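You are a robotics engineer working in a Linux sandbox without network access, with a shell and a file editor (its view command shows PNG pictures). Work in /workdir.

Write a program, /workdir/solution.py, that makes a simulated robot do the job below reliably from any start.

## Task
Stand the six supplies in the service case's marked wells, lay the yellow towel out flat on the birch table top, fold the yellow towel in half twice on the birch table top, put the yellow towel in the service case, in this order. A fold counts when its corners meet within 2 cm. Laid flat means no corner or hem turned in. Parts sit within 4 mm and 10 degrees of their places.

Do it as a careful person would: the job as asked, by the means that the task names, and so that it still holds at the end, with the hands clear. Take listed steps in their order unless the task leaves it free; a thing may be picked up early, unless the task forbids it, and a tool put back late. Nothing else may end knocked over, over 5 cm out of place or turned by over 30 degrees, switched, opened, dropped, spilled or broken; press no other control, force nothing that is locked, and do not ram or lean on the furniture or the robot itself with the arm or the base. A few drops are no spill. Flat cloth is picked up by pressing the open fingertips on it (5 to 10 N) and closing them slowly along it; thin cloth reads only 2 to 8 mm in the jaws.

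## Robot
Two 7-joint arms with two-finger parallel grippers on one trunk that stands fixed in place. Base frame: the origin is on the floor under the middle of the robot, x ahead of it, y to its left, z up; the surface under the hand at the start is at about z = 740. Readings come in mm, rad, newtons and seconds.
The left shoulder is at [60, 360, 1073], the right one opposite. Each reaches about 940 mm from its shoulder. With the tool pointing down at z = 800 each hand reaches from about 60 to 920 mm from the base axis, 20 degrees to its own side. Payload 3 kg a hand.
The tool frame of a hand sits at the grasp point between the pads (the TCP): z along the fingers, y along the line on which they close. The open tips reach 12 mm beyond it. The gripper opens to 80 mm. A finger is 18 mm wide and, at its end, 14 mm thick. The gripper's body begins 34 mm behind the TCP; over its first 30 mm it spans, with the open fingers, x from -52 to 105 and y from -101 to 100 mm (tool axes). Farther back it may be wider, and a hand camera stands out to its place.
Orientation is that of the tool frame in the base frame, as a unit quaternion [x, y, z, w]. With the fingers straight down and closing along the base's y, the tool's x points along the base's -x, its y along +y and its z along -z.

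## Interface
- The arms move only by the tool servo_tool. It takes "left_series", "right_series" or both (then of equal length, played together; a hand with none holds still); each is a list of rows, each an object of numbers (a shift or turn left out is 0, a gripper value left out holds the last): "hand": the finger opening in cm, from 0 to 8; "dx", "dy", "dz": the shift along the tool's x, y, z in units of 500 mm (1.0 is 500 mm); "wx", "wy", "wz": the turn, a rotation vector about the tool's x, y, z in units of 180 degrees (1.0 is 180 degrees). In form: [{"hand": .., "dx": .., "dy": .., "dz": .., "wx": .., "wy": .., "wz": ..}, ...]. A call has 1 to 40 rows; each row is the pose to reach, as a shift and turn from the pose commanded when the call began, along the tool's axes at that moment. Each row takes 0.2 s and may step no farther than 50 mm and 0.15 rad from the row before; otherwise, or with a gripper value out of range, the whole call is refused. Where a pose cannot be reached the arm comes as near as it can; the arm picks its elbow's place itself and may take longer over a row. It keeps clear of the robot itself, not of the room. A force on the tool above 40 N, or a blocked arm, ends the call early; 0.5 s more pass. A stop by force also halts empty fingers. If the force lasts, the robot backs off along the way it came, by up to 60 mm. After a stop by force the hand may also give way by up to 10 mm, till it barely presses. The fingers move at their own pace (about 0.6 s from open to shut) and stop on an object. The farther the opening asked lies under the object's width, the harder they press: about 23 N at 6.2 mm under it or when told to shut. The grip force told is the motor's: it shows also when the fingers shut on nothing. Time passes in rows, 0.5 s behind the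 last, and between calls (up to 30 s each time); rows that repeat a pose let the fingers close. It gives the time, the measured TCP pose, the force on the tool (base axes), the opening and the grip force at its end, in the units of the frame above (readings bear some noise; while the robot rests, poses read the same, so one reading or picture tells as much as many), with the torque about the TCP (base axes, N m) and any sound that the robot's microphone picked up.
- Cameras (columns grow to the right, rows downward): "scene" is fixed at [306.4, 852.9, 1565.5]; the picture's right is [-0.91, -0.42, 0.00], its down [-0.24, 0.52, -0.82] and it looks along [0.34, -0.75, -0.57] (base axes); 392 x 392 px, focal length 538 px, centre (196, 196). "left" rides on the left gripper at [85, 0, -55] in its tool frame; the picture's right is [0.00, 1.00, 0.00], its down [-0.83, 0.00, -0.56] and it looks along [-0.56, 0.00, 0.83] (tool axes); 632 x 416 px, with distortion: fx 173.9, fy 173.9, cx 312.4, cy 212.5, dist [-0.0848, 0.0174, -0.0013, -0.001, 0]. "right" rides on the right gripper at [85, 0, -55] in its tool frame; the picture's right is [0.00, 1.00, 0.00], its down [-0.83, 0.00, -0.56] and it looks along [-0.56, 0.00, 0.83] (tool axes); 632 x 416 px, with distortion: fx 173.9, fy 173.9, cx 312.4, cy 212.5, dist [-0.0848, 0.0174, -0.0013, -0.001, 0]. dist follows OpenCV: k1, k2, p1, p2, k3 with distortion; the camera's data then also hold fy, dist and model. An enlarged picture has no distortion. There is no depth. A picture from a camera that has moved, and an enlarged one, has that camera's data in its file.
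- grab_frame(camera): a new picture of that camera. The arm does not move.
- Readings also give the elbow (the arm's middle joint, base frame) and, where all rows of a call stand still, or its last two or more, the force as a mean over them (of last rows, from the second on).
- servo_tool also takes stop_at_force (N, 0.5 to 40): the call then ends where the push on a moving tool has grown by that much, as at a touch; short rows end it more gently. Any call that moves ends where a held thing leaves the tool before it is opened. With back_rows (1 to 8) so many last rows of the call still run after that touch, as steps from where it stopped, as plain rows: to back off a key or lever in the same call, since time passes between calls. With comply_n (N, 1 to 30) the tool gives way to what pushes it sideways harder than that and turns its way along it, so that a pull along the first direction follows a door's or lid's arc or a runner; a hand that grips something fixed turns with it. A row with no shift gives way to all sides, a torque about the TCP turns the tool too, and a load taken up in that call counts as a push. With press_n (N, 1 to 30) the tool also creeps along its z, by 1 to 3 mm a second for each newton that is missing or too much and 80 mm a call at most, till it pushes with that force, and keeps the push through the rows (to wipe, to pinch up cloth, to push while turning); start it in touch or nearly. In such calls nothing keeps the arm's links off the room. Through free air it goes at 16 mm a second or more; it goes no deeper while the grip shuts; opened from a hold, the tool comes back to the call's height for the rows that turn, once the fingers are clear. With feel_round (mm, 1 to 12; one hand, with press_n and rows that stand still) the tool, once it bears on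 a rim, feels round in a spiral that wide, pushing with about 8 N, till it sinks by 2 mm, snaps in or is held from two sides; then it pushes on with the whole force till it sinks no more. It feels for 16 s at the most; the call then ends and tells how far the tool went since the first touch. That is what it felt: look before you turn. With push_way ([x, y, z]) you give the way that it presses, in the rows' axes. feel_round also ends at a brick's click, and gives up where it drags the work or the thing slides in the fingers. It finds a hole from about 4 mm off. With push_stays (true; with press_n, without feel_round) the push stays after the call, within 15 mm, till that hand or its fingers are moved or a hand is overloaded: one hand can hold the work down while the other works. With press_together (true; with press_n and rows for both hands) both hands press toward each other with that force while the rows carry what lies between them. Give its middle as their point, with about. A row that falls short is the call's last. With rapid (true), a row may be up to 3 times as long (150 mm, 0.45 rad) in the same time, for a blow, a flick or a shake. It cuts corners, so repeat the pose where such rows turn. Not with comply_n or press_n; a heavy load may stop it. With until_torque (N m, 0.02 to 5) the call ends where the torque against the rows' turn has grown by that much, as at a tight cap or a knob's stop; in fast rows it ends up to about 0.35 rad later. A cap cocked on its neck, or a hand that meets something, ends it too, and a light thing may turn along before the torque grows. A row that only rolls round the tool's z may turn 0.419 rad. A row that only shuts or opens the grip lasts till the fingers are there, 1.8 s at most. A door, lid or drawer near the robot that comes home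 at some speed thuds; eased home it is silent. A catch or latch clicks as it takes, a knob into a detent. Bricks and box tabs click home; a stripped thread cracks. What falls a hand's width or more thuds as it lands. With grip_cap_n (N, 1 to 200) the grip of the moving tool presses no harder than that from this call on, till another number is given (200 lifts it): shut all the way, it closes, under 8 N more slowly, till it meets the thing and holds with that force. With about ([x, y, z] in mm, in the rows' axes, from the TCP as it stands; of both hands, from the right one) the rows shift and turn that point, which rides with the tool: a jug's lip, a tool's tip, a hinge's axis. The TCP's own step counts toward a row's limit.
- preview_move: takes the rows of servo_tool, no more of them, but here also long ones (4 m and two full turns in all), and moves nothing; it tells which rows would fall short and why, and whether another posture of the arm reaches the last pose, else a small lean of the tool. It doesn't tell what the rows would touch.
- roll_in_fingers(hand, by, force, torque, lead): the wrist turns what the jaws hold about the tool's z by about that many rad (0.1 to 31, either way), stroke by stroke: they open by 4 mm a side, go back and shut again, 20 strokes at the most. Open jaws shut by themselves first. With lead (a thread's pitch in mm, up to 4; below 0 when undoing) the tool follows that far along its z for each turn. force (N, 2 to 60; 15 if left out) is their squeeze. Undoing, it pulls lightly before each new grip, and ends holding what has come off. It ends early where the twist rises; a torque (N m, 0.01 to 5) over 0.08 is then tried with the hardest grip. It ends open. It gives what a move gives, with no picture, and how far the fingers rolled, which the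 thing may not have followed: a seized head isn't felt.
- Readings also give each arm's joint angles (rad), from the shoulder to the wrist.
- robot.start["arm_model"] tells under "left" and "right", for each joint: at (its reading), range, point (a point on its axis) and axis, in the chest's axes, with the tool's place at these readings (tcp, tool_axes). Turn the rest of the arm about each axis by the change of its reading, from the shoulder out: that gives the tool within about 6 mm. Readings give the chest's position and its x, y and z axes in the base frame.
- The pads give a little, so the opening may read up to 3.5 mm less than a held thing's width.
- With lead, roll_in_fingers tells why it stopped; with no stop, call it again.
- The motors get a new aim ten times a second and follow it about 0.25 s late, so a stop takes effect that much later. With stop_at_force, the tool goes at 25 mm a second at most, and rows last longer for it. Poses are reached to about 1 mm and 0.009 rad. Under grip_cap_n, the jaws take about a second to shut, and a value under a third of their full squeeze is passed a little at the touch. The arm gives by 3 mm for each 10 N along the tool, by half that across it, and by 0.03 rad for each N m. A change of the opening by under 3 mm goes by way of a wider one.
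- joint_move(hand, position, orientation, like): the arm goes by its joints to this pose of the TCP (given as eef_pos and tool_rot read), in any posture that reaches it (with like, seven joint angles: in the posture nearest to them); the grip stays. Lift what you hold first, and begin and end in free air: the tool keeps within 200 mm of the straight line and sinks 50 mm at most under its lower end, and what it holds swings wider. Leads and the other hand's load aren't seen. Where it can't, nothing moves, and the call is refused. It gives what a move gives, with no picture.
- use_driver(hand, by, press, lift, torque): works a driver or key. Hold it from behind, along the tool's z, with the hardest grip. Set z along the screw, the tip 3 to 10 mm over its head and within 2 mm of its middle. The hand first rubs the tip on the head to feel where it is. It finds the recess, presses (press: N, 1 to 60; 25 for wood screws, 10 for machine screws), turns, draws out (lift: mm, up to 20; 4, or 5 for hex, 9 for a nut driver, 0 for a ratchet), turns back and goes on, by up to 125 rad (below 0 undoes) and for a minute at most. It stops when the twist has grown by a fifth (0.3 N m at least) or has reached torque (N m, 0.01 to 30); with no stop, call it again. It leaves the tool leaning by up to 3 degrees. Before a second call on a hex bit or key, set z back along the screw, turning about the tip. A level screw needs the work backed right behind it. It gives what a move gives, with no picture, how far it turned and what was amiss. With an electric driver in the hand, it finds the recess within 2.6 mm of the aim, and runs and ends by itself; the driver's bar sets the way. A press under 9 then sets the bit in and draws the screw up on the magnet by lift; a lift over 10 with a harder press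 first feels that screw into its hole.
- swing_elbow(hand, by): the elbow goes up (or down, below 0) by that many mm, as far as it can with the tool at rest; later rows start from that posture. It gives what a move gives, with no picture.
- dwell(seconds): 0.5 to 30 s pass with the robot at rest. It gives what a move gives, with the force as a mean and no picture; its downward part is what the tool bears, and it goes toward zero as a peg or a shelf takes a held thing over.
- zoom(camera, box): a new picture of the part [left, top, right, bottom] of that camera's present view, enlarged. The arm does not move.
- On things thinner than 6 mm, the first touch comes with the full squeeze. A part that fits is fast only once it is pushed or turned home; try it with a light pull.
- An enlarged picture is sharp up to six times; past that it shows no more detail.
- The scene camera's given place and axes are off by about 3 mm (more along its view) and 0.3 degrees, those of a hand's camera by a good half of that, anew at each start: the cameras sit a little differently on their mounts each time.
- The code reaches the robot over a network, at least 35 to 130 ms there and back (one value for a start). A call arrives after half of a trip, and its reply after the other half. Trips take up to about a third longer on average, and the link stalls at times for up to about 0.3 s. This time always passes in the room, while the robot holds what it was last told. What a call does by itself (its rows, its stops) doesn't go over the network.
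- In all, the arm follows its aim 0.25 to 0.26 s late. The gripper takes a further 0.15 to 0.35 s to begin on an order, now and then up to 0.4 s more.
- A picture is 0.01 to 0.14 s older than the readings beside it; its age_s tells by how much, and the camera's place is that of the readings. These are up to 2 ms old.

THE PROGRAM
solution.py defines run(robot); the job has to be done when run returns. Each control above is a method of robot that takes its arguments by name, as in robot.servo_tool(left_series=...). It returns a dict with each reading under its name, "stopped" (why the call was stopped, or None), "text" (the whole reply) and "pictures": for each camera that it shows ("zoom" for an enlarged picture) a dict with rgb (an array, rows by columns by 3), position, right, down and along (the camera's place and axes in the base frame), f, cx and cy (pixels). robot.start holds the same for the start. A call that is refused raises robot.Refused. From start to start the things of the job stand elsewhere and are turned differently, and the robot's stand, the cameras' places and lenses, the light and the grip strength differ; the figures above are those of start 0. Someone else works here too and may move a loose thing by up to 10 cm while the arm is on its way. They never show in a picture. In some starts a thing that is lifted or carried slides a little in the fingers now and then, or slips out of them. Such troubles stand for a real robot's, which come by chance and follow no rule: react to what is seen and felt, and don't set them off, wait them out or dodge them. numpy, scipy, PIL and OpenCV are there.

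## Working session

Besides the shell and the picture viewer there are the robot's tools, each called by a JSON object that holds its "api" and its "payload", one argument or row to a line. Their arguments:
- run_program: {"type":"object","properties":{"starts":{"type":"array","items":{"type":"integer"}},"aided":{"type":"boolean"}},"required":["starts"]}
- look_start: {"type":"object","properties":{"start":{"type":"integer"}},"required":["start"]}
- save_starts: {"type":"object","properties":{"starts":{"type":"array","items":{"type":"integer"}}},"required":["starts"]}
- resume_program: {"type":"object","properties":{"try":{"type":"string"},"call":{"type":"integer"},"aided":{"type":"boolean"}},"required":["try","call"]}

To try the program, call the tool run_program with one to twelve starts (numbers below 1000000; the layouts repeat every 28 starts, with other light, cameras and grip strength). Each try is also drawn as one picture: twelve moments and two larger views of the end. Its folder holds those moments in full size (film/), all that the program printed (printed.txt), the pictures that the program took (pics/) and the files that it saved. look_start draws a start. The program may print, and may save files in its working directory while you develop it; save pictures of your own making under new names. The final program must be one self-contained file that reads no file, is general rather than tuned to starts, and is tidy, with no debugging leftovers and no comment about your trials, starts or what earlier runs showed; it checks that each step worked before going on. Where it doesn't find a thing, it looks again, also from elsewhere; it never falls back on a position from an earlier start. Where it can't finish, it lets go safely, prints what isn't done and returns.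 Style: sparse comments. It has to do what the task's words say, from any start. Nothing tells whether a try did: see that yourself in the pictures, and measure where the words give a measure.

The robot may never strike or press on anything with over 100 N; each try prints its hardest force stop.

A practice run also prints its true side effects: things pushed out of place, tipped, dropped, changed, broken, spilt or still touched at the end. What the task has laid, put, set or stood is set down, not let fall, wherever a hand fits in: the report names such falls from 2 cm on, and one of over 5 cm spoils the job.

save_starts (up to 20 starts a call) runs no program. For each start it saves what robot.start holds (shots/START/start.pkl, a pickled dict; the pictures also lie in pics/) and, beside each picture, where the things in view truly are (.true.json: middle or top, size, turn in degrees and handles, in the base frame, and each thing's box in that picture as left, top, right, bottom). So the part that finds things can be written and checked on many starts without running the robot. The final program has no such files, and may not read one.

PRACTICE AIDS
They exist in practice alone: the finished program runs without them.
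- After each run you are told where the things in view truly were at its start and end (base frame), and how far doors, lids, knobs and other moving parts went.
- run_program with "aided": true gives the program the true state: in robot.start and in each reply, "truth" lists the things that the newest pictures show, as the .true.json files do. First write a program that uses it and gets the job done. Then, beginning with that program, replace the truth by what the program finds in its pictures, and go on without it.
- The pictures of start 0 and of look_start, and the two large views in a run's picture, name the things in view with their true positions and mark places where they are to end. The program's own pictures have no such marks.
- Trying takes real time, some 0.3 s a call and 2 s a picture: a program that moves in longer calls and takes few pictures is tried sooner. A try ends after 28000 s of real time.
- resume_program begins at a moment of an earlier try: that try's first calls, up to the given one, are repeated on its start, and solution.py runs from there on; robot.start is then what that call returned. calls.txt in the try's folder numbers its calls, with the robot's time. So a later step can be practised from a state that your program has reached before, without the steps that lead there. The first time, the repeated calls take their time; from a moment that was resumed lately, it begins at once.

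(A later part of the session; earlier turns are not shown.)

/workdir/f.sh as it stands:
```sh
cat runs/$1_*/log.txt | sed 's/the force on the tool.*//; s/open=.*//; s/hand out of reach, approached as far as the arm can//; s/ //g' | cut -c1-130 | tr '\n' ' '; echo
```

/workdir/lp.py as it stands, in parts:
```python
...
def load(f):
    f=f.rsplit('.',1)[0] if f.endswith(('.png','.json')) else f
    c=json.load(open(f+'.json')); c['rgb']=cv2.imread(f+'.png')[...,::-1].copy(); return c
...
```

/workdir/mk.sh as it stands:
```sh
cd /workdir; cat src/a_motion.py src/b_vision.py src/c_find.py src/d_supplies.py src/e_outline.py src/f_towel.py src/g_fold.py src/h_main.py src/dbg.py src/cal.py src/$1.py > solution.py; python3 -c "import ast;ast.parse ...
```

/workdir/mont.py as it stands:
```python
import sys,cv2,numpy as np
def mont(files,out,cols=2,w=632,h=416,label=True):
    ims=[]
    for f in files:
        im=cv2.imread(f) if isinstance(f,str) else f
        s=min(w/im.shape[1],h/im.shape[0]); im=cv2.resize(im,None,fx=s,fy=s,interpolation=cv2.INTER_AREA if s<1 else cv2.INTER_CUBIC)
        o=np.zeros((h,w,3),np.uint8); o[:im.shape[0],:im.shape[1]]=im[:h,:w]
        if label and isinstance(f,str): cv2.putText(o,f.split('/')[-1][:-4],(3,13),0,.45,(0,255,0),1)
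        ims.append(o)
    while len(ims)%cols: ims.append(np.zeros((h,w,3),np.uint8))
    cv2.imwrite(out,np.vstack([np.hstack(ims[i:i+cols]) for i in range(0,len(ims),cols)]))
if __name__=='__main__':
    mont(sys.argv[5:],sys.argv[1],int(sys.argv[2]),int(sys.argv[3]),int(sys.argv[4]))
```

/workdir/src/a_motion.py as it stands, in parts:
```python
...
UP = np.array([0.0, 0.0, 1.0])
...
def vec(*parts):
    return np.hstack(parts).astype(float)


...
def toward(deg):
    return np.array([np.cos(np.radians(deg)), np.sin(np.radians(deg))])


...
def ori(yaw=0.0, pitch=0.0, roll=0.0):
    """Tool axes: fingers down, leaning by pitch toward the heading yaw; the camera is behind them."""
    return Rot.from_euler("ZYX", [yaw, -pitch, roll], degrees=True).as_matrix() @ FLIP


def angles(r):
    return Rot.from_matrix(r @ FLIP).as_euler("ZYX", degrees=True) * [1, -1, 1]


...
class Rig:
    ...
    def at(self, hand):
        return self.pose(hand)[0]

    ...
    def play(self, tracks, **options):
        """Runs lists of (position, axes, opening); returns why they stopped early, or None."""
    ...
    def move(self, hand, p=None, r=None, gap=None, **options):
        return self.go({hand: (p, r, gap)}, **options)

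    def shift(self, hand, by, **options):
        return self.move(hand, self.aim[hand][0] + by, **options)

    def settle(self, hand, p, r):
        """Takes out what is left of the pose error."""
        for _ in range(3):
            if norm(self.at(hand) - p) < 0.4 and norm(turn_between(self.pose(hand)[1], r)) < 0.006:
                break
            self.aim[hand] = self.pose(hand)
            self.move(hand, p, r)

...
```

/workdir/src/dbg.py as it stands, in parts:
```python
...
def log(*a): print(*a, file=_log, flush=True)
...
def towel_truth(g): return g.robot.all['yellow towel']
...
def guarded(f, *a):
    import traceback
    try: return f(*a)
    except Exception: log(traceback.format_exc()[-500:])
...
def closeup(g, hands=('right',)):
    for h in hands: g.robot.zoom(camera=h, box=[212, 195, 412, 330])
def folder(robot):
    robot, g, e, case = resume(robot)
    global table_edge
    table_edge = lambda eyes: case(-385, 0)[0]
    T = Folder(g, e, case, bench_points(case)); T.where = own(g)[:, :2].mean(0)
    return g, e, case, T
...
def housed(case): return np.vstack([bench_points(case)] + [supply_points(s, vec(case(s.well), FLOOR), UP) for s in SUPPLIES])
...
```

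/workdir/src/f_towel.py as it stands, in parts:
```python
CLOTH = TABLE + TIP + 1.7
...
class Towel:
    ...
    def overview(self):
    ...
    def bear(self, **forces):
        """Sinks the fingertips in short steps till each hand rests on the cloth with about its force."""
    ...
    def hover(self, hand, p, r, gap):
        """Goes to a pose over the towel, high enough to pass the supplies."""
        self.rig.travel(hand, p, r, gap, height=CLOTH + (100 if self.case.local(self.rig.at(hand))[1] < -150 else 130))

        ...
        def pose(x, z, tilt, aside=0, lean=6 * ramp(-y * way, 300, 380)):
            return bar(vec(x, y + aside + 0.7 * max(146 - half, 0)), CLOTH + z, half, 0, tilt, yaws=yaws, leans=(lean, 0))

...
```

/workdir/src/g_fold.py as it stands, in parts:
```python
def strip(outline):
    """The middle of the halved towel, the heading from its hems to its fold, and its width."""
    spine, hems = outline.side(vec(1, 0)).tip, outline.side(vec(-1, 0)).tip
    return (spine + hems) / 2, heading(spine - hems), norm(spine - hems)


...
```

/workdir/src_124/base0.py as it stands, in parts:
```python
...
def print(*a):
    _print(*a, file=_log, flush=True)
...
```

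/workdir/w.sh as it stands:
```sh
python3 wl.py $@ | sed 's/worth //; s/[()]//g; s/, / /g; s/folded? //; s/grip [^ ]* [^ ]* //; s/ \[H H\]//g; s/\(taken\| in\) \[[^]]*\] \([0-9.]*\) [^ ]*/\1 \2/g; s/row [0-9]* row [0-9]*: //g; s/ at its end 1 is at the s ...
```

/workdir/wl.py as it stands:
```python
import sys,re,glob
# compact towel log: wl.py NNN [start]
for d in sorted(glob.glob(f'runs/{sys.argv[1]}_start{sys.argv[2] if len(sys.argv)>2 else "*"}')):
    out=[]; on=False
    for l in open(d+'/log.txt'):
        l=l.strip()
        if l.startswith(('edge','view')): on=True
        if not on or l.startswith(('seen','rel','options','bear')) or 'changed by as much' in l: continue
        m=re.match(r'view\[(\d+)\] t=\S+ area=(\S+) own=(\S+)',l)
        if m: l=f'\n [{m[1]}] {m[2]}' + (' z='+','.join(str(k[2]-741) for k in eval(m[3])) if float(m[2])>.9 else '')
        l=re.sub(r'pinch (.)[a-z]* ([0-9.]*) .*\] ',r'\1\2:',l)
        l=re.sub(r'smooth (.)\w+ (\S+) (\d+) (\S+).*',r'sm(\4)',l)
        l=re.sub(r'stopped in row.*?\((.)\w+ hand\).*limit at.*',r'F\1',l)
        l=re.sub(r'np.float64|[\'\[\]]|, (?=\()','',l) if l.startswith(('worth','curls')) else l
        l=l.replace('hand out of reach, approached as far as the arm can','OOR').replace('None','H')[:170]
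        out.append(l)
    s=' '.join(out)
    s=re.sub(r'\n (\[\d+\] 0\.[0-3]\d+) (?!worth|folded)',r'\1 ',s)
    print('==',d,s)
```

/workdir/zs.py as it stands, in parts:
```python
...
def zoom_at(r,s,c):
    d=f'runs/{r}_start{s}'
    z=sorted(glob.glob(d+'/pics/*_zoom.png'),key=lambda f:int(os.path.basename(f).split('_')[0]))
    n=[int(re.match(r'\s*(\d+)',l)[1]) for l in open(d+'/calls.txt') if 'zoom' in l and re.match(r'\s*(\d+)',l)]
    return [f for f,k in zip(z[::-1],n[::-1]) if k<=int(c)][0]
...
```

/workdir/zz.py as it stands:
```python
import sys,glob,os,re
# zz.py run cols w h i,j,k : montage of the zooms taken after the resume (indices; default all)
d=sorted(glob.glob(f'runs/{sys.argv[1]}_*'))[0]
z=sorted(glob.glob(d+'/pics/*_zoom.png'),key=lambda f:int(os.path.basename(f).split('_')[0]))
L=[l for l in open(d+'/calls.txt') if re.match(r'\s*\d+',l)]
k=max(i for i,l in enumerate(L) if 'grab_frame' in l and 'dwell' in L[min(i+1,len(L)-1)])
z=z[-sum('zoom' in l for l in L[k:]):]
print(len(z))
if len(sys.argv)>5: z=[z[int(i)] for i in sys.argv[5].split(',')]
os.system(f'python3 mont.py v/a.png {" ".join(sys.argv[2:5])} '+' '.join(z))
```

```bash
cd /workdir; sh w.sh 125 | sed 's/\[\[[-0-9,]*\],\[[-0-9,]*\]\]//g; s/pairs=//g'
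```

```text
== runs/125_start0 edge 288.0 296.0 
 [9] 0.194 c2:3 0.1c1:48 -1.0c0:3 -0.5c3:22 0.6 4 78 92 l0.11:1.9 
 [21] 0.438 r6:2.8 taut 347 1.9 2.7 [0 H] 
 [35] 0.498 l5:3.1 taut 229 3.1 2.9 
 [63] 0.520 c1:57 0.2c3:73 0.2c2:3 0.9c0:3 0.8 3 133 155 r0.02:2.7 [86] 0.342 l4:2.7 taut 365 2.7 3.0 [H 0] 
 [119] 0.593 
 [122] 0.607 r4:3.1 taut 291 2.7 3.0 
 [164] 0.992 z=0,20,2,4 c2:2 0.9c1:11 -0.0c0:3 0.9c3:2 0.9 1 300 310 smc1:6 
 [173] 0.992 z=0,11,2,4 c2:2 0.9c1:5 0.9c0:2 1.0c3:2 1.0 0 309 310 curls c2:2 1c1:5 10c0:2 0c3:2 2 l6:2.5 r6:2.7  
 [196] 0.508 [159.5 321.5] 0.97 [317,316,5,8,321,312] strip [-11.8 -70.9] 1.0 
 [210] 0.505 [158.7 321. ] 0.971 [314,313,6,8,318,309] strip [-2.4 -0.6] 0.9 [226] left OOR: the arm would meet the other arm; short by 28.0 mm and 0.0 rad [227] left OOR: the arm would meet the other arm; short by 15.0 mm and 0.0 rad 
 [251] 0.506 [156.4 322.9] 0.982 [317,316,5,8,321,312] strip [ 0.1 -1.7] 0.2 [269] left OOR: the arm would meet the other arm; short by 28.0 mm and 0.0 rad [270] left OOR: the arm would meet the other arm; short by 15.0 mm and 0.0 rad 
 [293] 0.505 [157. 323.] 0.976 [317,316,6,8,321,312] strip [ 7.3 -3.5] -0.2 [309] left OOR: the arm would meet the other arm; short by 28.0 mm and 0.0 rad [310] left OOR: the arm would meet the other arm; short by 15.0 mm and 0.0 rad 
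 [333] 0.505 [157.6 323.2] 0.972 [316,316,7,7,320,312] strip [10.1 -3.8] -0.2 [349] left OOR: the arm would meet the other arm; short by 28.0 mm and 0.0 rad [350] left OOR: the arm would meet the other arm; short by 16.0 mm and 0.0 rad 
 [373] 0.505 [157.5 323.1] 0.973 [315,316,8,8,320,311] strip [11.8 -4.5] -0.2 [389] left OOR: the arm would meet the other arm; short by 28.0 mm and 0.0 rad [390] left OOR: the arm would meet the other arm; short by 15.0 mm and 0.0 rad 
 [413] 0.505 [157.8 323.2] 0.97 [315,316,8,7,320,311] 
 [416] 0.504 [157.4 323.3] 0.97 [315,316,8,7,320,311] 
 [419] 0.505 c2:2 0.7c2:154 0.9c3:155 0.9c3:2 0.9 0 153 155 r0.02:2.2 [443] 0.330 limit
== runs/125_start1 edge 238.0 246.0 
 [9] 0.220 c2:25 0.4c1:20 -0.6c0:7 0.5c3:31 -0.3 5 103 120 l0.08:2.1 
 [23] 0.416 r6:3.5 taut 367 2.1 2.7 [0 H] 
 [38] 0.439 l5:1.9 taut 225 1.9 2.7 
 [63] 0.770 c1:28 0.7c2:63 1.0c3:1 0.6c0:4 0.0 1 242 248 hem -1 -86 308 r6:3.2 l6:2.3 taut 225 2.3 3.2 [22 H] 
 [95] 0.889 c0:2 0.9c1:3 0.9c2:2 0.8c3:14 -0.1 2 279 274 hem 1 8 311 r6:3.0 l6:2.9 taut 280 2.8 3.0 
 [124] 0.993 z=4,0,0,0 c0:2 0.9c1:2 0.8c2:1 0.6c3:3 0.9 0 305 311 curls c0:2 6c1:2 1c2:1 1c3:3 0 l6:2.8 r6:2.6  
 [148] 0.501 [159.4 318.1] 0.967 [2,3,314,316,313,317] strip [-12.4 -70. ] -0.2 
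 [163] 0.499 [158.5 318.1] 0.97 [2,4,312,314,311,315] strip [-0.8 -2.3] 0.5 ridge [3.6 0.9 3.4 0.9] 
 [222] 0.505 [157.9 320.8] 0.977 [2,4,316,316,317,315] strip [4.  4.6] -0.1 ridge [5.4 10.4 5.3 8.2]  
 [263] 0.257 [160.1 163.3] 0.963 [6,1,4,10,11,4] 
 [266] 0.257 [160.2 163.1] 0.963 [6,1,4,10,11,4] 
 [280] 0.258 [160.  163.2] 0.967 [6,2,4,11,11,5] taken 5.0 [6,2,4,10,11,5] in 4.5 [4,3,4,5,7,2] 
 [299] 0.262 [164.2 165.3] 0.946 [5,4,2,5,7,2] PACKED 643.4 
 [302] 0.262 c2:0 0.5c0:159 0.7c1:222 0.7c2:159 0.9 1 154 158 l0.02:3.3 [326] 0.318 
 [334] 0.329 c0:135 0.1c1:1 0.7c2:11 0.1 2 154 147 r0.19:2.0 [346] 0.313 
 [352] 0.315 c0:80 -1.5c1:109 -0.1c2:138 1.0c3:2 0.7 4 75 83 r0.15:2.4 [365] 0.345 
 [371] 0.350 c3:15 0.1c1:80 0.9c2:11 0.9 1 194 198 [391] left OOR: the arm can't take that pose from this posture; short by 0.0 mm and 0.052 rad 
 [397] 0.351 c3:17 -0.1c1:107 -0.7c1:74 -0.1c2:12 0.9 3 75 97 r0.19:2.4 [408] 0.318 l0.19:2.4 taut 332 2.6 2.4 [45 0] limit
== runs/125_start14 edge 238.0 246.0 
 [9] 0.210 c1:46 -0.5c0:4 -0.0c3:14 0.4c2:3 0.0 5 103 116 l0.11:3.7 [22] 0.321 r6:2.8 taut 335 3.3 2.8 [0 H] 
 [37] 0.434 l5:4.0 taut 216 4.0 2.6 
 [65] 0.482 c1:47 0.4c3:0 0.8c2:3 0.9c1:27 -0.6 3 70 84 l0.19:1.8 [79] 0.382 r0.06:1.5 taut 362 1.6 1.5 [0 H] 
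 [102] 0.482 
 [105] 0.504 l0.02:2.1 taut 276 2.1 1.5 
 [142] 0.887 c1:17 0.1c0:3 0.9c3:8 0.8c2:10 -0.0 3 280 287 hem 1 -5 311 r6:2.6 l6:2.9 taut 288 3.0 2.6 
 [173] 0.920 z=0,14,6,7 c1:16 0.0c0:2 0.7c3:3 0.9c2:2 0.7 2 285 281 smc1:10 smc3:54 
 [188] 0.929 z=0,18,7,9 c1:6 0.5c0:3 0.7c3:5 0.9c2:3 0.8 1 284 294 hem 1 -94 306 [193] Fr r6:3.1 [196] Fr l6:2.7 taut 300 2.7 3.1 
 [218] 1.007 z=0,18,5,8 c2:2 0.8c1:11 0.6c0:2 0.9c3:3 1.0 0 311 312 curls c2:2 5c1:11 15c0:2 1c3:3 8 l6:2.8 r6:2.7  
 [241] 0.505 [161.8 320. ] 0.955 [317,313,11,12,318,312] strip [-12.1 -71. ] 0.7 
 [255] 0.502 [159.8 317.6] 0.969 [315,311,10,10,315,311] strip [-1.5 -0.7] 0.6 ridge [5.1 7.5 3.3 0.9] 
 [312] 0.506 [157.4 323. ] 0.976 [314,313,9,15,317,310] strip [2.4 0.4] 0.5 ridge [5.5 11.1 4.4 4.4]  
 [353] 0.261 [160.8 163.8] 0.97 [5,18,9,17,13,14] 
 [356] 0.261 [160.5 163.6] 0.972 [5,18,9,17,13,14] 
 [372] 0.265 [161.3 164.7] 0.976 [5,18,10,17,13,12] taken 3.8 [5,18,9,16,14,13] in 3.8 [4,21,12,15,14,14] 
 [388] 0.269 [165.4 168.3] 0.948 [5,22,12,17,15,14] PACKED 864.1 
 [391] 0.270 c0:5 0.6c3:149 0.8c3:211 1.0c0:157 1.0 0 155 157 limit
== runs/125_start16 edge 236.0 246.0 
 [10] 0.275 c2:62 -0.7c1:39 -0.5c0:1 -0.1c3:33 -1.3 5 117 124 r0.08:2.1 
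 [23] 0.409 l6:2.9 taut 365 3.2 2.1 [H 22] 
 [38] 0.624 
 [41] 0.615 r5:2.8 taut 262 3.2 2.4 [H 0] 
 [64] 0.868 c0:3 0.8c3:3 0.7c2:22 0.2c1:6 0.7 2 255 257 hem 1 -77 299 [69] Fr r6:2.9 l6:2.6 taut 276 2.3 2.8 [0 H] 
 [96] 0.916 z=1,10,5,0 c1:4 0.9c0:4 0.9c3:3 0.7c2:2 0.9 1 276 280 hem -1 -3 316 [101] Fr r6:2.4 l6:3.2 taut 291 3.0 2.4 
 [127] 1.010 z=1,10,4,11 c1:5 0.9c0:4 0.9c3:4 0.8c2:2 0.9 0 313 310 curls c1:5 7c0:4 -1c3:4 12c2:2 4 l6:2.8 r6:2.7  
 [151] 0.508 [161.5 321.7] 0.958 [10,7,316,317,318,315] strip [-15.2 -69.6] -0.4 
 [164] 0.507 [160.2 320.6] 0.967 [11,7,313,315,316,312] strip [-2.5 -1.7] -0.6 [182] left OOR: the arm would meet the other arm; short by 27.0 mm and 0.0 rad [183] left OOR: the arm would meet the other arm; short by 16.0 mm and 0.0 rad 
 [209] 0.508 [158.1 322. ] 0.978 [13,5,315,318,319,314] strip [ 1.  -2.4] 0.0 [217] stopped in row 15 right hand: the held thing left the tool; the commanded pose is now the measured one ridge [5.1 10.1 3.5 0.7] 
 [272] 0.509 [158.5 322.9] 0.974 [12,11,311,319,311,319] strip [8.3 7.8] -1.6 ridge [5.5 9.3 4.5 4.7]  
 [314] 0.260 [163.1 163.6] 0.956 [7,7,9,4,9,9] 
 [317] 0.260 [163.3 163.6] 0.955 [7,7,9,4,9,9] 
 [329] 0.261 [163. 164.] 0.956 [7,7,9,4,9,9] taken 4.5 [7,6,10,4,9,8] in 4.5 [2,7,10,5,10,7] 
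 [345] 0.271 [164.4 168.1] 0.961 [2,8,11,5,10,7] PACKED 724.1 
 [348] 0.271 c3:1 0.8c2:151 0.2c1:218 0.8c1:157 0.7 1 152 159 r0.02:2.9 
 [371] 0.410 l0.19:2.1 taut 387 2.3 2.9 [H 0] 
 [386] 0.463 
 [389] 0.469 r0.04:0.8 taut 316 2.0 0.7 
 [415] 0.169 c3:44 1.0c2:3 -0.5c1:101 0.5c0:1 0.2 5 110 119 r0.19:3.9 limit
== runs/125_start17 edge 234.0 246.0 
 [9] 0.204 c2:3 -0.4c1:62 -0.5c0:3 -0.4c3:1 0.2 5 72 86 l0.11:1.7 
 [21] 0.493 r6:3.1 taut 395 1.7 2.7 [0 H] 
 [35] 0.489 l5:1.8 taut 272 1.5 2.6 
 [61] 0.958 z=0,4,5,3 c1:4 0.9c0:4 0.9c3:3 0.8c2:5 0.2 2 294 298 [66] Fr smc2:8 smc2:128 
 [76] 0.969 z=0,4,0,3 c1:3 0.9c0:3 0.9c3:3 0.7c2:2 0.9 0 292 299 hem 1 -1 312 r6:2.7 l6:2.7 taut 296 2.7 2.6 
 [105] 1.009 z=0,4,0,3 c1:3 0.9c0:4 0.8c3:4 0.9c2:3 0.9 0 309 311 curls c1:3 4c0:4 0c3:4 3c2:3 2 l6:2.9 r6:2.9  
 [130] 0.508 [161.8 319.1] 0.964 [9,2,311,317,318,310] strip [-16.9 -71. ] -0.6 
 [148] 0.506 [160.6 318.3] 0.969 [9,2,309,315,316,308] strip [-2.4 -2.5] -0.0 [164] left OOR: the arm would meet the other arm; short by 28.0 mm and 0.0 rad [165] left OOR: the arm would meet the other arm; short by 14.0 mm and 0.0 rad 
 [188] 0.511 [159.4 323.5] 0.971 [7,5,316,318,320,314] strip [-0.4 -1.7] -0.4 [198] stopped in row 16 right hand: the held thing left the tool; the commanded pose is now the measured one ridge [5.6 10.6 3.5 24.6]  [219] stopped in row 13 right hand: the held thing left
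 [228] 0.187 [141.2 165.9] 0.783 [60,55,92,23,32,37] 
 [231] 0.187 c2:2 0.5c1:37 0.7c3:157 0.7c2:115 0.7 0 115 120 l0.19:4.3 [244] 0.242 
 [250] 0.241 c1:4 0.8c3:105 0.6c2:100 0.7c2:82 0.2 1 124 125 r0.19:1.9 [261] 0.248 
 [268] 0.246 c1:101 -0.7c0:34 -1.2c3:22 0.4c1:71 -0.1 4 103 114 l0.19:2.1 [281] 0.365 r4:2.9 taut 338 2.1 2.5 [0 H] 
 [314] 0.469 l4:2.7 taut 270 2.8 2.5 
 [356] 0.955 z=8,0,0,10 c1:1 0.9c2:4 0.8c3:3 0.7c0:5 0.5 0 300 305 hem 1 2 309 r6:2.8 l6:2.8 taut 293 2.8 2.8 
 [386] 0.801 c1:2 0.9c2:4 0.7c3:3 0.6c0:2 1.0 0 248 250 hem -1 -1 312 r6:2.5 [392] Fr l6:2.9 taut 298 2.9 2.5 [409] Fr limit
== runs/125_start3 edge 236.0 246.0 
 [9] 0.299 c1:42 -0.6c0:2 -0.2c3:3 0.7c2:65 0.3 6 114 128 l4:0.0 l8:2.7 
 [39] 0.501 r6:2.9 taut 391 2.7 2.9 [0 H] 
 [53] 0.537 
 [56] 0.537 l5:2.8 taut 289 2.7 2.9 
 [80] 0.997 z=0,17,5,2 c1:10 0.4c0:3 1.0c3:2 0.9c2:1 0.9 1 309 309 smc1:10 
 [91] 0.992 z=0,17,5,2 c1:9 0.4c0:3 0.9c3:2 0.9c2:1 0.9 0 308 308 curls c1:9 17c0:3 -1c3:2 2c2:1 5 l6:2.8 r6:2.8  
 [115] 0.504 [161.  320.3] 0.958 [22,10,308,318,315,312] strip [-16.3 -70.6] -0.6 
 [127] 0.504 [160.1 319.2] 0.967 [22,10,307,316,313,311] strip [-3.3 -3.2] -0.7 ridge [5.1 7.1 3.4 0.5] flipped left  flipped left  
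 [195] 0.510 [158.6 324.4] 0.971 [23,12,306,318,312,313] strip [ 3.4 -3.5] 0.6 [223] stopped in row 5 right hand: the held thing left the tool; the commanded pose is now the measured one ridge [5.4 10.8 3.2 0.8] 
 [254] 0.503 [158.6 321.6] 0.966 [23,12,302,316,310,309] strip [ 6.9 -4. ] -1.8 [264] stopped in row 16 right hand: the held thing left the tool; the commanded pose is now the measured one ridge [5.9 9.6 5.4 8.7]  
 [296] 0.259 [162.  163.2] 0.96 [2,11,15,14,15,12] 
 [299] 0.259 [162.1 163.2] 0.959 [2,11,15,14,15,12] 
 [312] 0.260 [162.5 163.1] 0.962 [2,11,15,14,16,12] taken 3.5 [2,11,16,16,17,14] in 3.5 [1,17,21,13,20,13] 
 [329] 0.264 [167.5 169.5] 0.913 [1,16,18,14,17,13] PACKED 678.6 
 [332] 0.264 c3:2 0.5c2:154 0.8c2:213 0.8c2:156 0.8 0 147 154 l0.04:1.9 [353] 0.348 r0.19:2.8 taut 362 1.9 2.8 [0 0] 
 [367] 0.602 
 [370] 0.603 l4:2.5 taut 312 2.5 2.6 [H 0] 
 [411] 0.649 c0:3 0.5c0:81 -0.3c2:3 0.5c3:3 0.8 2 79 86 hem -1 -105 310 r6:2.9 l6:2.8 taut 288 2.8 2.6 limit
```

```bash
cd /workdir && cat zs.py; grep zoom runs/125_start1/calls.txt | awk '$1>163 && $1<264 {printf "%s ", $1}'; echo; grep zoom runs/125_start14/calls.txt | awk '$1>255 && $1<354 {printf "%s ", $1}'; echo; awk '/^view\[210\]/,/^view\[251\]/' runs/125_start0/log.txt | cut -c1-200; sed -n 211,232p runs/125_start0/calls.txt | tr '\n' ';'; grep -h "rel\[\[" runs/125_*/log.txt | cut -c1-40
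```

```text
import sys,glob,os,re
# zs.py cols w h run:start:call,call ...  -> montage of the zoom at/before that call
def zoom_at(r,s,c):
    d=f'runs/{r}_start{s}'
    z=sorted(glob.glob(d+'/pics/*_zoom.png'),key=lambda f:int(os.path.basename(f).split('_')[0]))
    n=[int(re.match(r'\s*(\d+)',l)[1]) for l in open(d+'/calls.txt') if 'zoom' in l and re.match(r'\s*(\d+)',l)]
    return [f for f,k in zip(z[::-1],n[::-1]) if k<=int(c)][0]
if __name__=='__main__':
    fs=[zoom_at(*a.split(':')[:2],c) for a in sys.argv[4:] for c in a.split(':')[2].split(',')]
    os.system(f'python3 mont.py v/a.png {" ".join(sys.argv[1:4])} '+' '.join(fs))
172 175 181 187 190 221 222 231 234 240 248 251 262 263 
264 267 273 279 282 311 312 321 324 331 338 341 352 353 
view[210] t=474.6 area=0.505 own=[[327,229,741],[331,-85,741],[329,-89,745],[328,224,747]] open=0.49 top=750.0 
 folded? [158.7 321. ] 0.971 pairs=[314,313,6,8,318,309]
  strip [-2.4 -0.6] 0.9
  bear [(754.0, 5.06)]
   [226] left hand out of reach, approached as far as the arm can: row 1 (row 1: the arm would meet the other arm; short by 28.0 mm and 0.0 rad)
   [227] left hand out of reach, approached as far as the arm can: row 1 (row 1: the arm would meet the other arm; short by 15.0 mm and 0.0 rad)
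  bear [(754.7, 4.13), (754.7, 4.77)]
view[251] t=549.8 area=0.506 own=[[329,231,741],[331,-86,741],[329,-90,744],[330,226,747]] open=0.51 top=748.0 
211 478.7 s servo_tool;212 479.8 s servo_tool;213 481.2 s servo_tool;214 482.4 s servo_tool;215 483.6 s servo_tool;216 484.8 s servo_tool;217 486.1 s servo_tool;218 489.6 s servo_tool;219 489.7 s zoom;220 496.0 s servo_tool;221 497.3 s servo_tool;222 497.4 s zoom;223 500.6 s servo_tool;224 506.8 s servo_tool;225 509.1 s servo_tool;226 510.1 s servo_tool;227 510.9 s servo_tool;228 512.4 s servo_tool;229 513.6 s servo_tool;230 514.8 s servo_tool;231 518.6 s servo_tool;232 519.7 s servo_tool;   rel[[55,-70,41],[7,-28,15]] [[151,-82
   rel[[59,-74,46],[-5,-4,13]] [[150,-82
   rel[[55,-70,41],[16,-39,17]] [[-139,-
   rel[[56,-69,41],[6,-26,15]] [[-135,-9
   rel[[55,-69,40],[-15,17,13]] [[154,-8
   rel[[63,-79,51],[-35,48,22]] [[150,-8
   rel[[56,-70,41],[-17,20,13]] [[151,-8
   rel[[56,-70,41],[-2,-10,12]] [[152,-7
   rel[[56,-70,41],[-14,14,12]] [[135,-8
   rel[[59,-74,46],[-30,41,18]] [[148,-9
```

```bash
cd /workdir && python3 zs.py 5 330 222 125:1:172,175,181,187,190,231,234,240,248,251 125:14:264,267,273,279,282,321,324,331,338,341
```

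```text
(no output)
```

View /workdir/v/a.png

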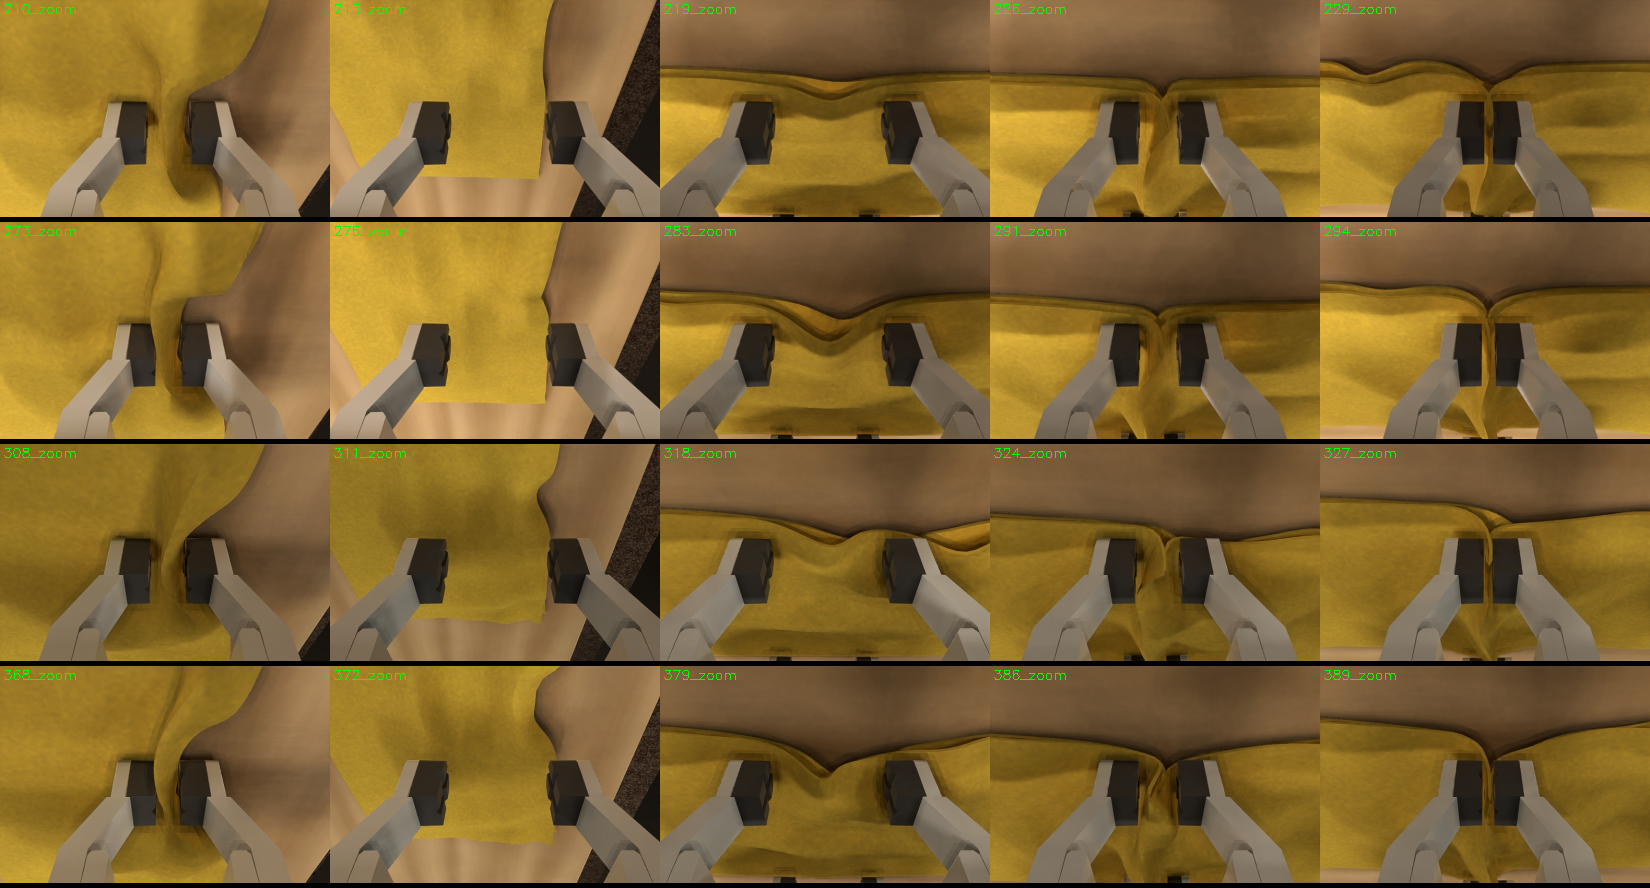

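```bash
cd /workdir && cat lp.py | head -20; cat > t.py <<'EOF'
import re,glob,os,json
from zs import zoom_at
fs=[]
for r,s in (('125','3'),('125','16'),('125','17'),('124','7'),('123','7')):
    d=f'runs/{r}_start{s}'
    calls=[l.split() for l in open(d+'/calls.txt') if re.match(r'\s*\d+',l)]
    names=[c[3] for c in calls]
    for i in range(3,len(calls)):
        if names[i-3:i+1]==['zoom','servo_tool','servo_tool','zoom'] and int(calls[i][0])>(276 if r!='125' else 100):
            f=zoom_at(r,s,calls[i][0]); j=json.load(open(f[:-4]+'.json'))
            if j['position'][2]<850: print(r,s,calls[i][0],f[-12:]); fs.append(f)
os.system('python3 mont.py v/a.png 5 330 222 '+' '.join(fs))
EOF
python3 t.py
```

```text
import json,cv2,numpy as np
def load(f):
    f=f.rsplit('.',1)[0] if f.endswith(('.png','.json')) else f
    c=json.load(open(f+'.json')); c['rgb']=cv2.imread(f+'.png')[...,::-1].copy(); return c
def project(c,P):
    Q=(np.asarray(P,float)-c['position'])@np.array([c['right'],c['down'],c['along']]).T
    x,y=Q[...,0]/Q[...,2],Q[...,1]/Q[...,2]
    if c.get('dist') is not None:
        k1,k2,p1,p2,k3=c['dist']; r=x*x+y*y; k=1+r*(k1+r*(k2+r*k3))
        x,y=x*k+2*p1*x*y+p2*(r+2*x*x),y*k+p1*(r+2*y*y)+2*p2*x*y
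    return np.stack([x*c['f']+c['cx'],y*c.get('fy',c['f'])+c['cy']],-1)
125 3 154 186_zoom.png
125 3 225 263_zoom.png
125 3 283 325_zoom.png
125 16 238 278_zoom.png
125 16 301 345_zoom.png
125 17 216 255_zoom.png
124 7 324 374_zoom.png
124 7 365 417_zoom.png
123 7 348 398_zoom.png
```

View /workdir/v/a.png

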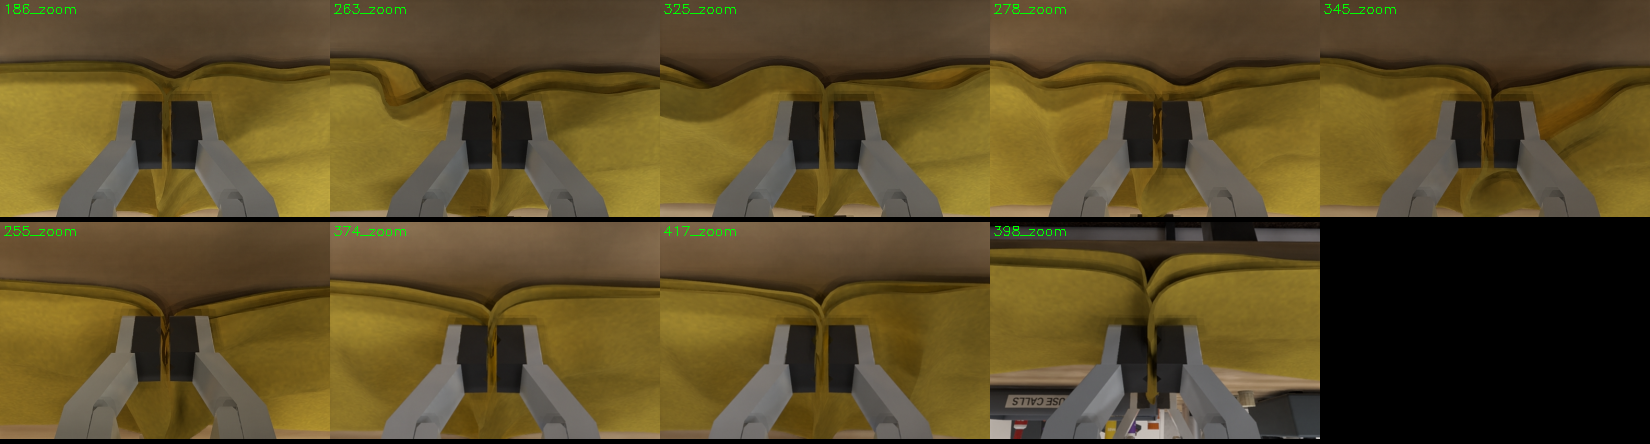

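```bash
cd /workdir
cat > src/e37.py <<'EOF'
def run(robot):
    g, e, case, T = folder(robot); T.obstacles = housed(case); T.where = vec(towel_truth(g)['centre'][:2])
    def go():
        o = T.overview()
        middle, line, width = strip(o); u, v = toward(line), toward(line + 90); h = 'right'; r = ori(line)
        for dy, hh in ((0, 2.8), (99, 3.6), (-79, 2.1)):
            c = middle + dy * v
            near = o.points[abs((o.points - c) @ v) < 35]; hem = c + np.mean([d for d in (near - c) @ u if d < 0]) * u
            T.hover(h, vec(hem - 14 * u, CLOTH + 40), r, 45)
            g.move(h, vec(hem - 14 * u, CLOTH + 3), r, step=15)
            T.bear(right=3); z0 = g.at(h)[2]
            g.move(h, vec(hem - 14 * u, z0 + hh), r); g.settle(h, vec(hem - 14 * u, z0 + hh), r); closeup(g)
            log('z', g.at(h)[2] - z0, angles(g.pose(h)[1]).round(2))
            g.shift(h, vec(16 * u, 0), step=2, hold=1); closeup(g)
            log('z', g.at(h)[2] - z0)
            T.bear(right=6); log(g.last['right_moment']); closeup(g)
            g.play({h: [(*g.aim[h], gap) for gap in vec(np.linspace(41, 16, 8), 16, 16)]}); closeup(g)
            g.play({h: [(*g.aim[h], gap) for gap in vec(np.linspace(20, 46, 8), 46, 46)]})
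            g.shift(h, 12 * UP); closeup(g)
    guarded(go)
EOF
sh mk.sh e37
```

```text
(no output)
```

{"api": "resume_program", "payload": {
  "try": "122_start7",
  "call": 276,
  "aided": true
}}

```text
start 7: the program ran to its end; ended at 782 s after 78 calls; force stops 0; side effects: call towel is still touched; picture: runs/126_start7/film.png
truly, at the start (base frame, mm): air duster can middle [803.0, -113.0, 789.0], turned 110.0 degrees; screen cleaner bottle middle [807.0, -342.0, 781.0], turned -40.0 degrees; foam swab tube middle [786.0, -8.0, 782.0], turned -29.0 degrees; thermal paste jar middle [822.0, 79.0, 763.0], turned 66.0 degrees; fan oil bottle middle [796.0, -200.0, 773.0], turned 174.0 degrees; solder coil tube middle [821.0, 32.0, 776.0], turned 80.0 degrees; yellow towel middle [601.0, -370.0, 764.0], its own corners [[705.0, -386.0, 749.0], [642.0, -420.0, 741.0], [539.0, -433.0, 741.0], [595.0, -234.0, 751.0]], 21% lying open; birch table top top [661.0, -135.0, 740.0], turned 90.0 degrees; service case top [621.0, -103.0, 747.0], turned 90.0 degrees; tube shield middle [739.0, 155.0, 771.0], turned -90.0 degrees; service case middle [621.0, -60.0, 756.0], turned -90.0 degrees; fuse cap middle [683.0, 155.0, 753.0], turned -90.0 degrees; tube shield middle [795.0, 155.0, 771.0], turned -90.0 degrees; amplifier knob middle [627.0, 155.0, 749.0], turned -110.0 degrees; amplifier knob middle [571.0, 155.0, 749.0], turned -65.0 degrees; tube shield middle [795.0, 215.0, 771.0], turned -90.0 degrees
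truly, at the end (base frame, mm): air duster can middle [803.0, -113.0, 789.0], turned 110.0 degrees; screen cleaner bottle middle [807.0, -342.0, 781.0], turned -40.0 degrees; foam swab tube middle [786.0, -8.0, 782.0], turned -29.0 degrees; thermal paste jar middle [822.0, 79.0, 763.0], turned 66.0 degrees; fan oil bottle middle [796.0, -200.0, 773.0], turned 174.0 degrees; solder coil tube middle [821.0, 32.0, 776.0], turned 80.0 degrees; yellow towel middle [341.0, -2.0, 744.0], its own corners [[267.0, 151.0, 746.0], [263.0, 146.0, 741.0], [265.0, -148.0, 741.0], [269.0, -146.0, 744.0]], 50% lying open; birch table top top [661.0, -135.0, 740.0], turned 90.0 degrees; service case top [621.0, -103.0, 747.0], turned 90.0 degrees; service case middle [621.0, -60.0, 756.0], turned -90.0 degrees; preamp tube middle [649.0, 627.0, 782.0], turned -10.0 degrees; amplifier knob middle [571.0, 155.0, 749.0], turned -65.0 degrees; power tube middle [703.0, 627.0, 796.0], turned -125.0 degrees; tube amplifier chassis middle [641.0, 415.0, 799.0], turned -90.0 degrees; preamp tube middle [649.0, 733.0, 782.0], turned -50.0 degrees; tube block middle [676.0, 680.0, 750.0], turned -90.0 degrees
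```

```bash
cd /workdir; sh f.sh 126; python3 zz.py 126 5 330 222 2,3,4,5,6,7,8,9,10,11,12,13,14,15,16
```

```text
edge236.0246.0 view[7]t=672.1area=0.505own=[[267,156,747],[265,152,741],[270,-163,741],[268,-160,745]] bear[(752.4,3.13)] z2.1000000000000227[-0.34-0.11-0.46] z2.1000000000000227 bear[(754.0,5.34)] [0.04,-0.06,0.03] bear[(753.9,3.16)] z3.2000000000000455[-0.120.110.46] z3.300000000000068 bear[(754.6,5.12)] [0.14,-0.03,-0.04] bear[(753.9,1.97)] z2.2000000000000455[-0.11-0.11-0.23] z2.2000000000000455 bear[(754.3,5.12)] [-0.12,-0.04,-0.02] 
17
```

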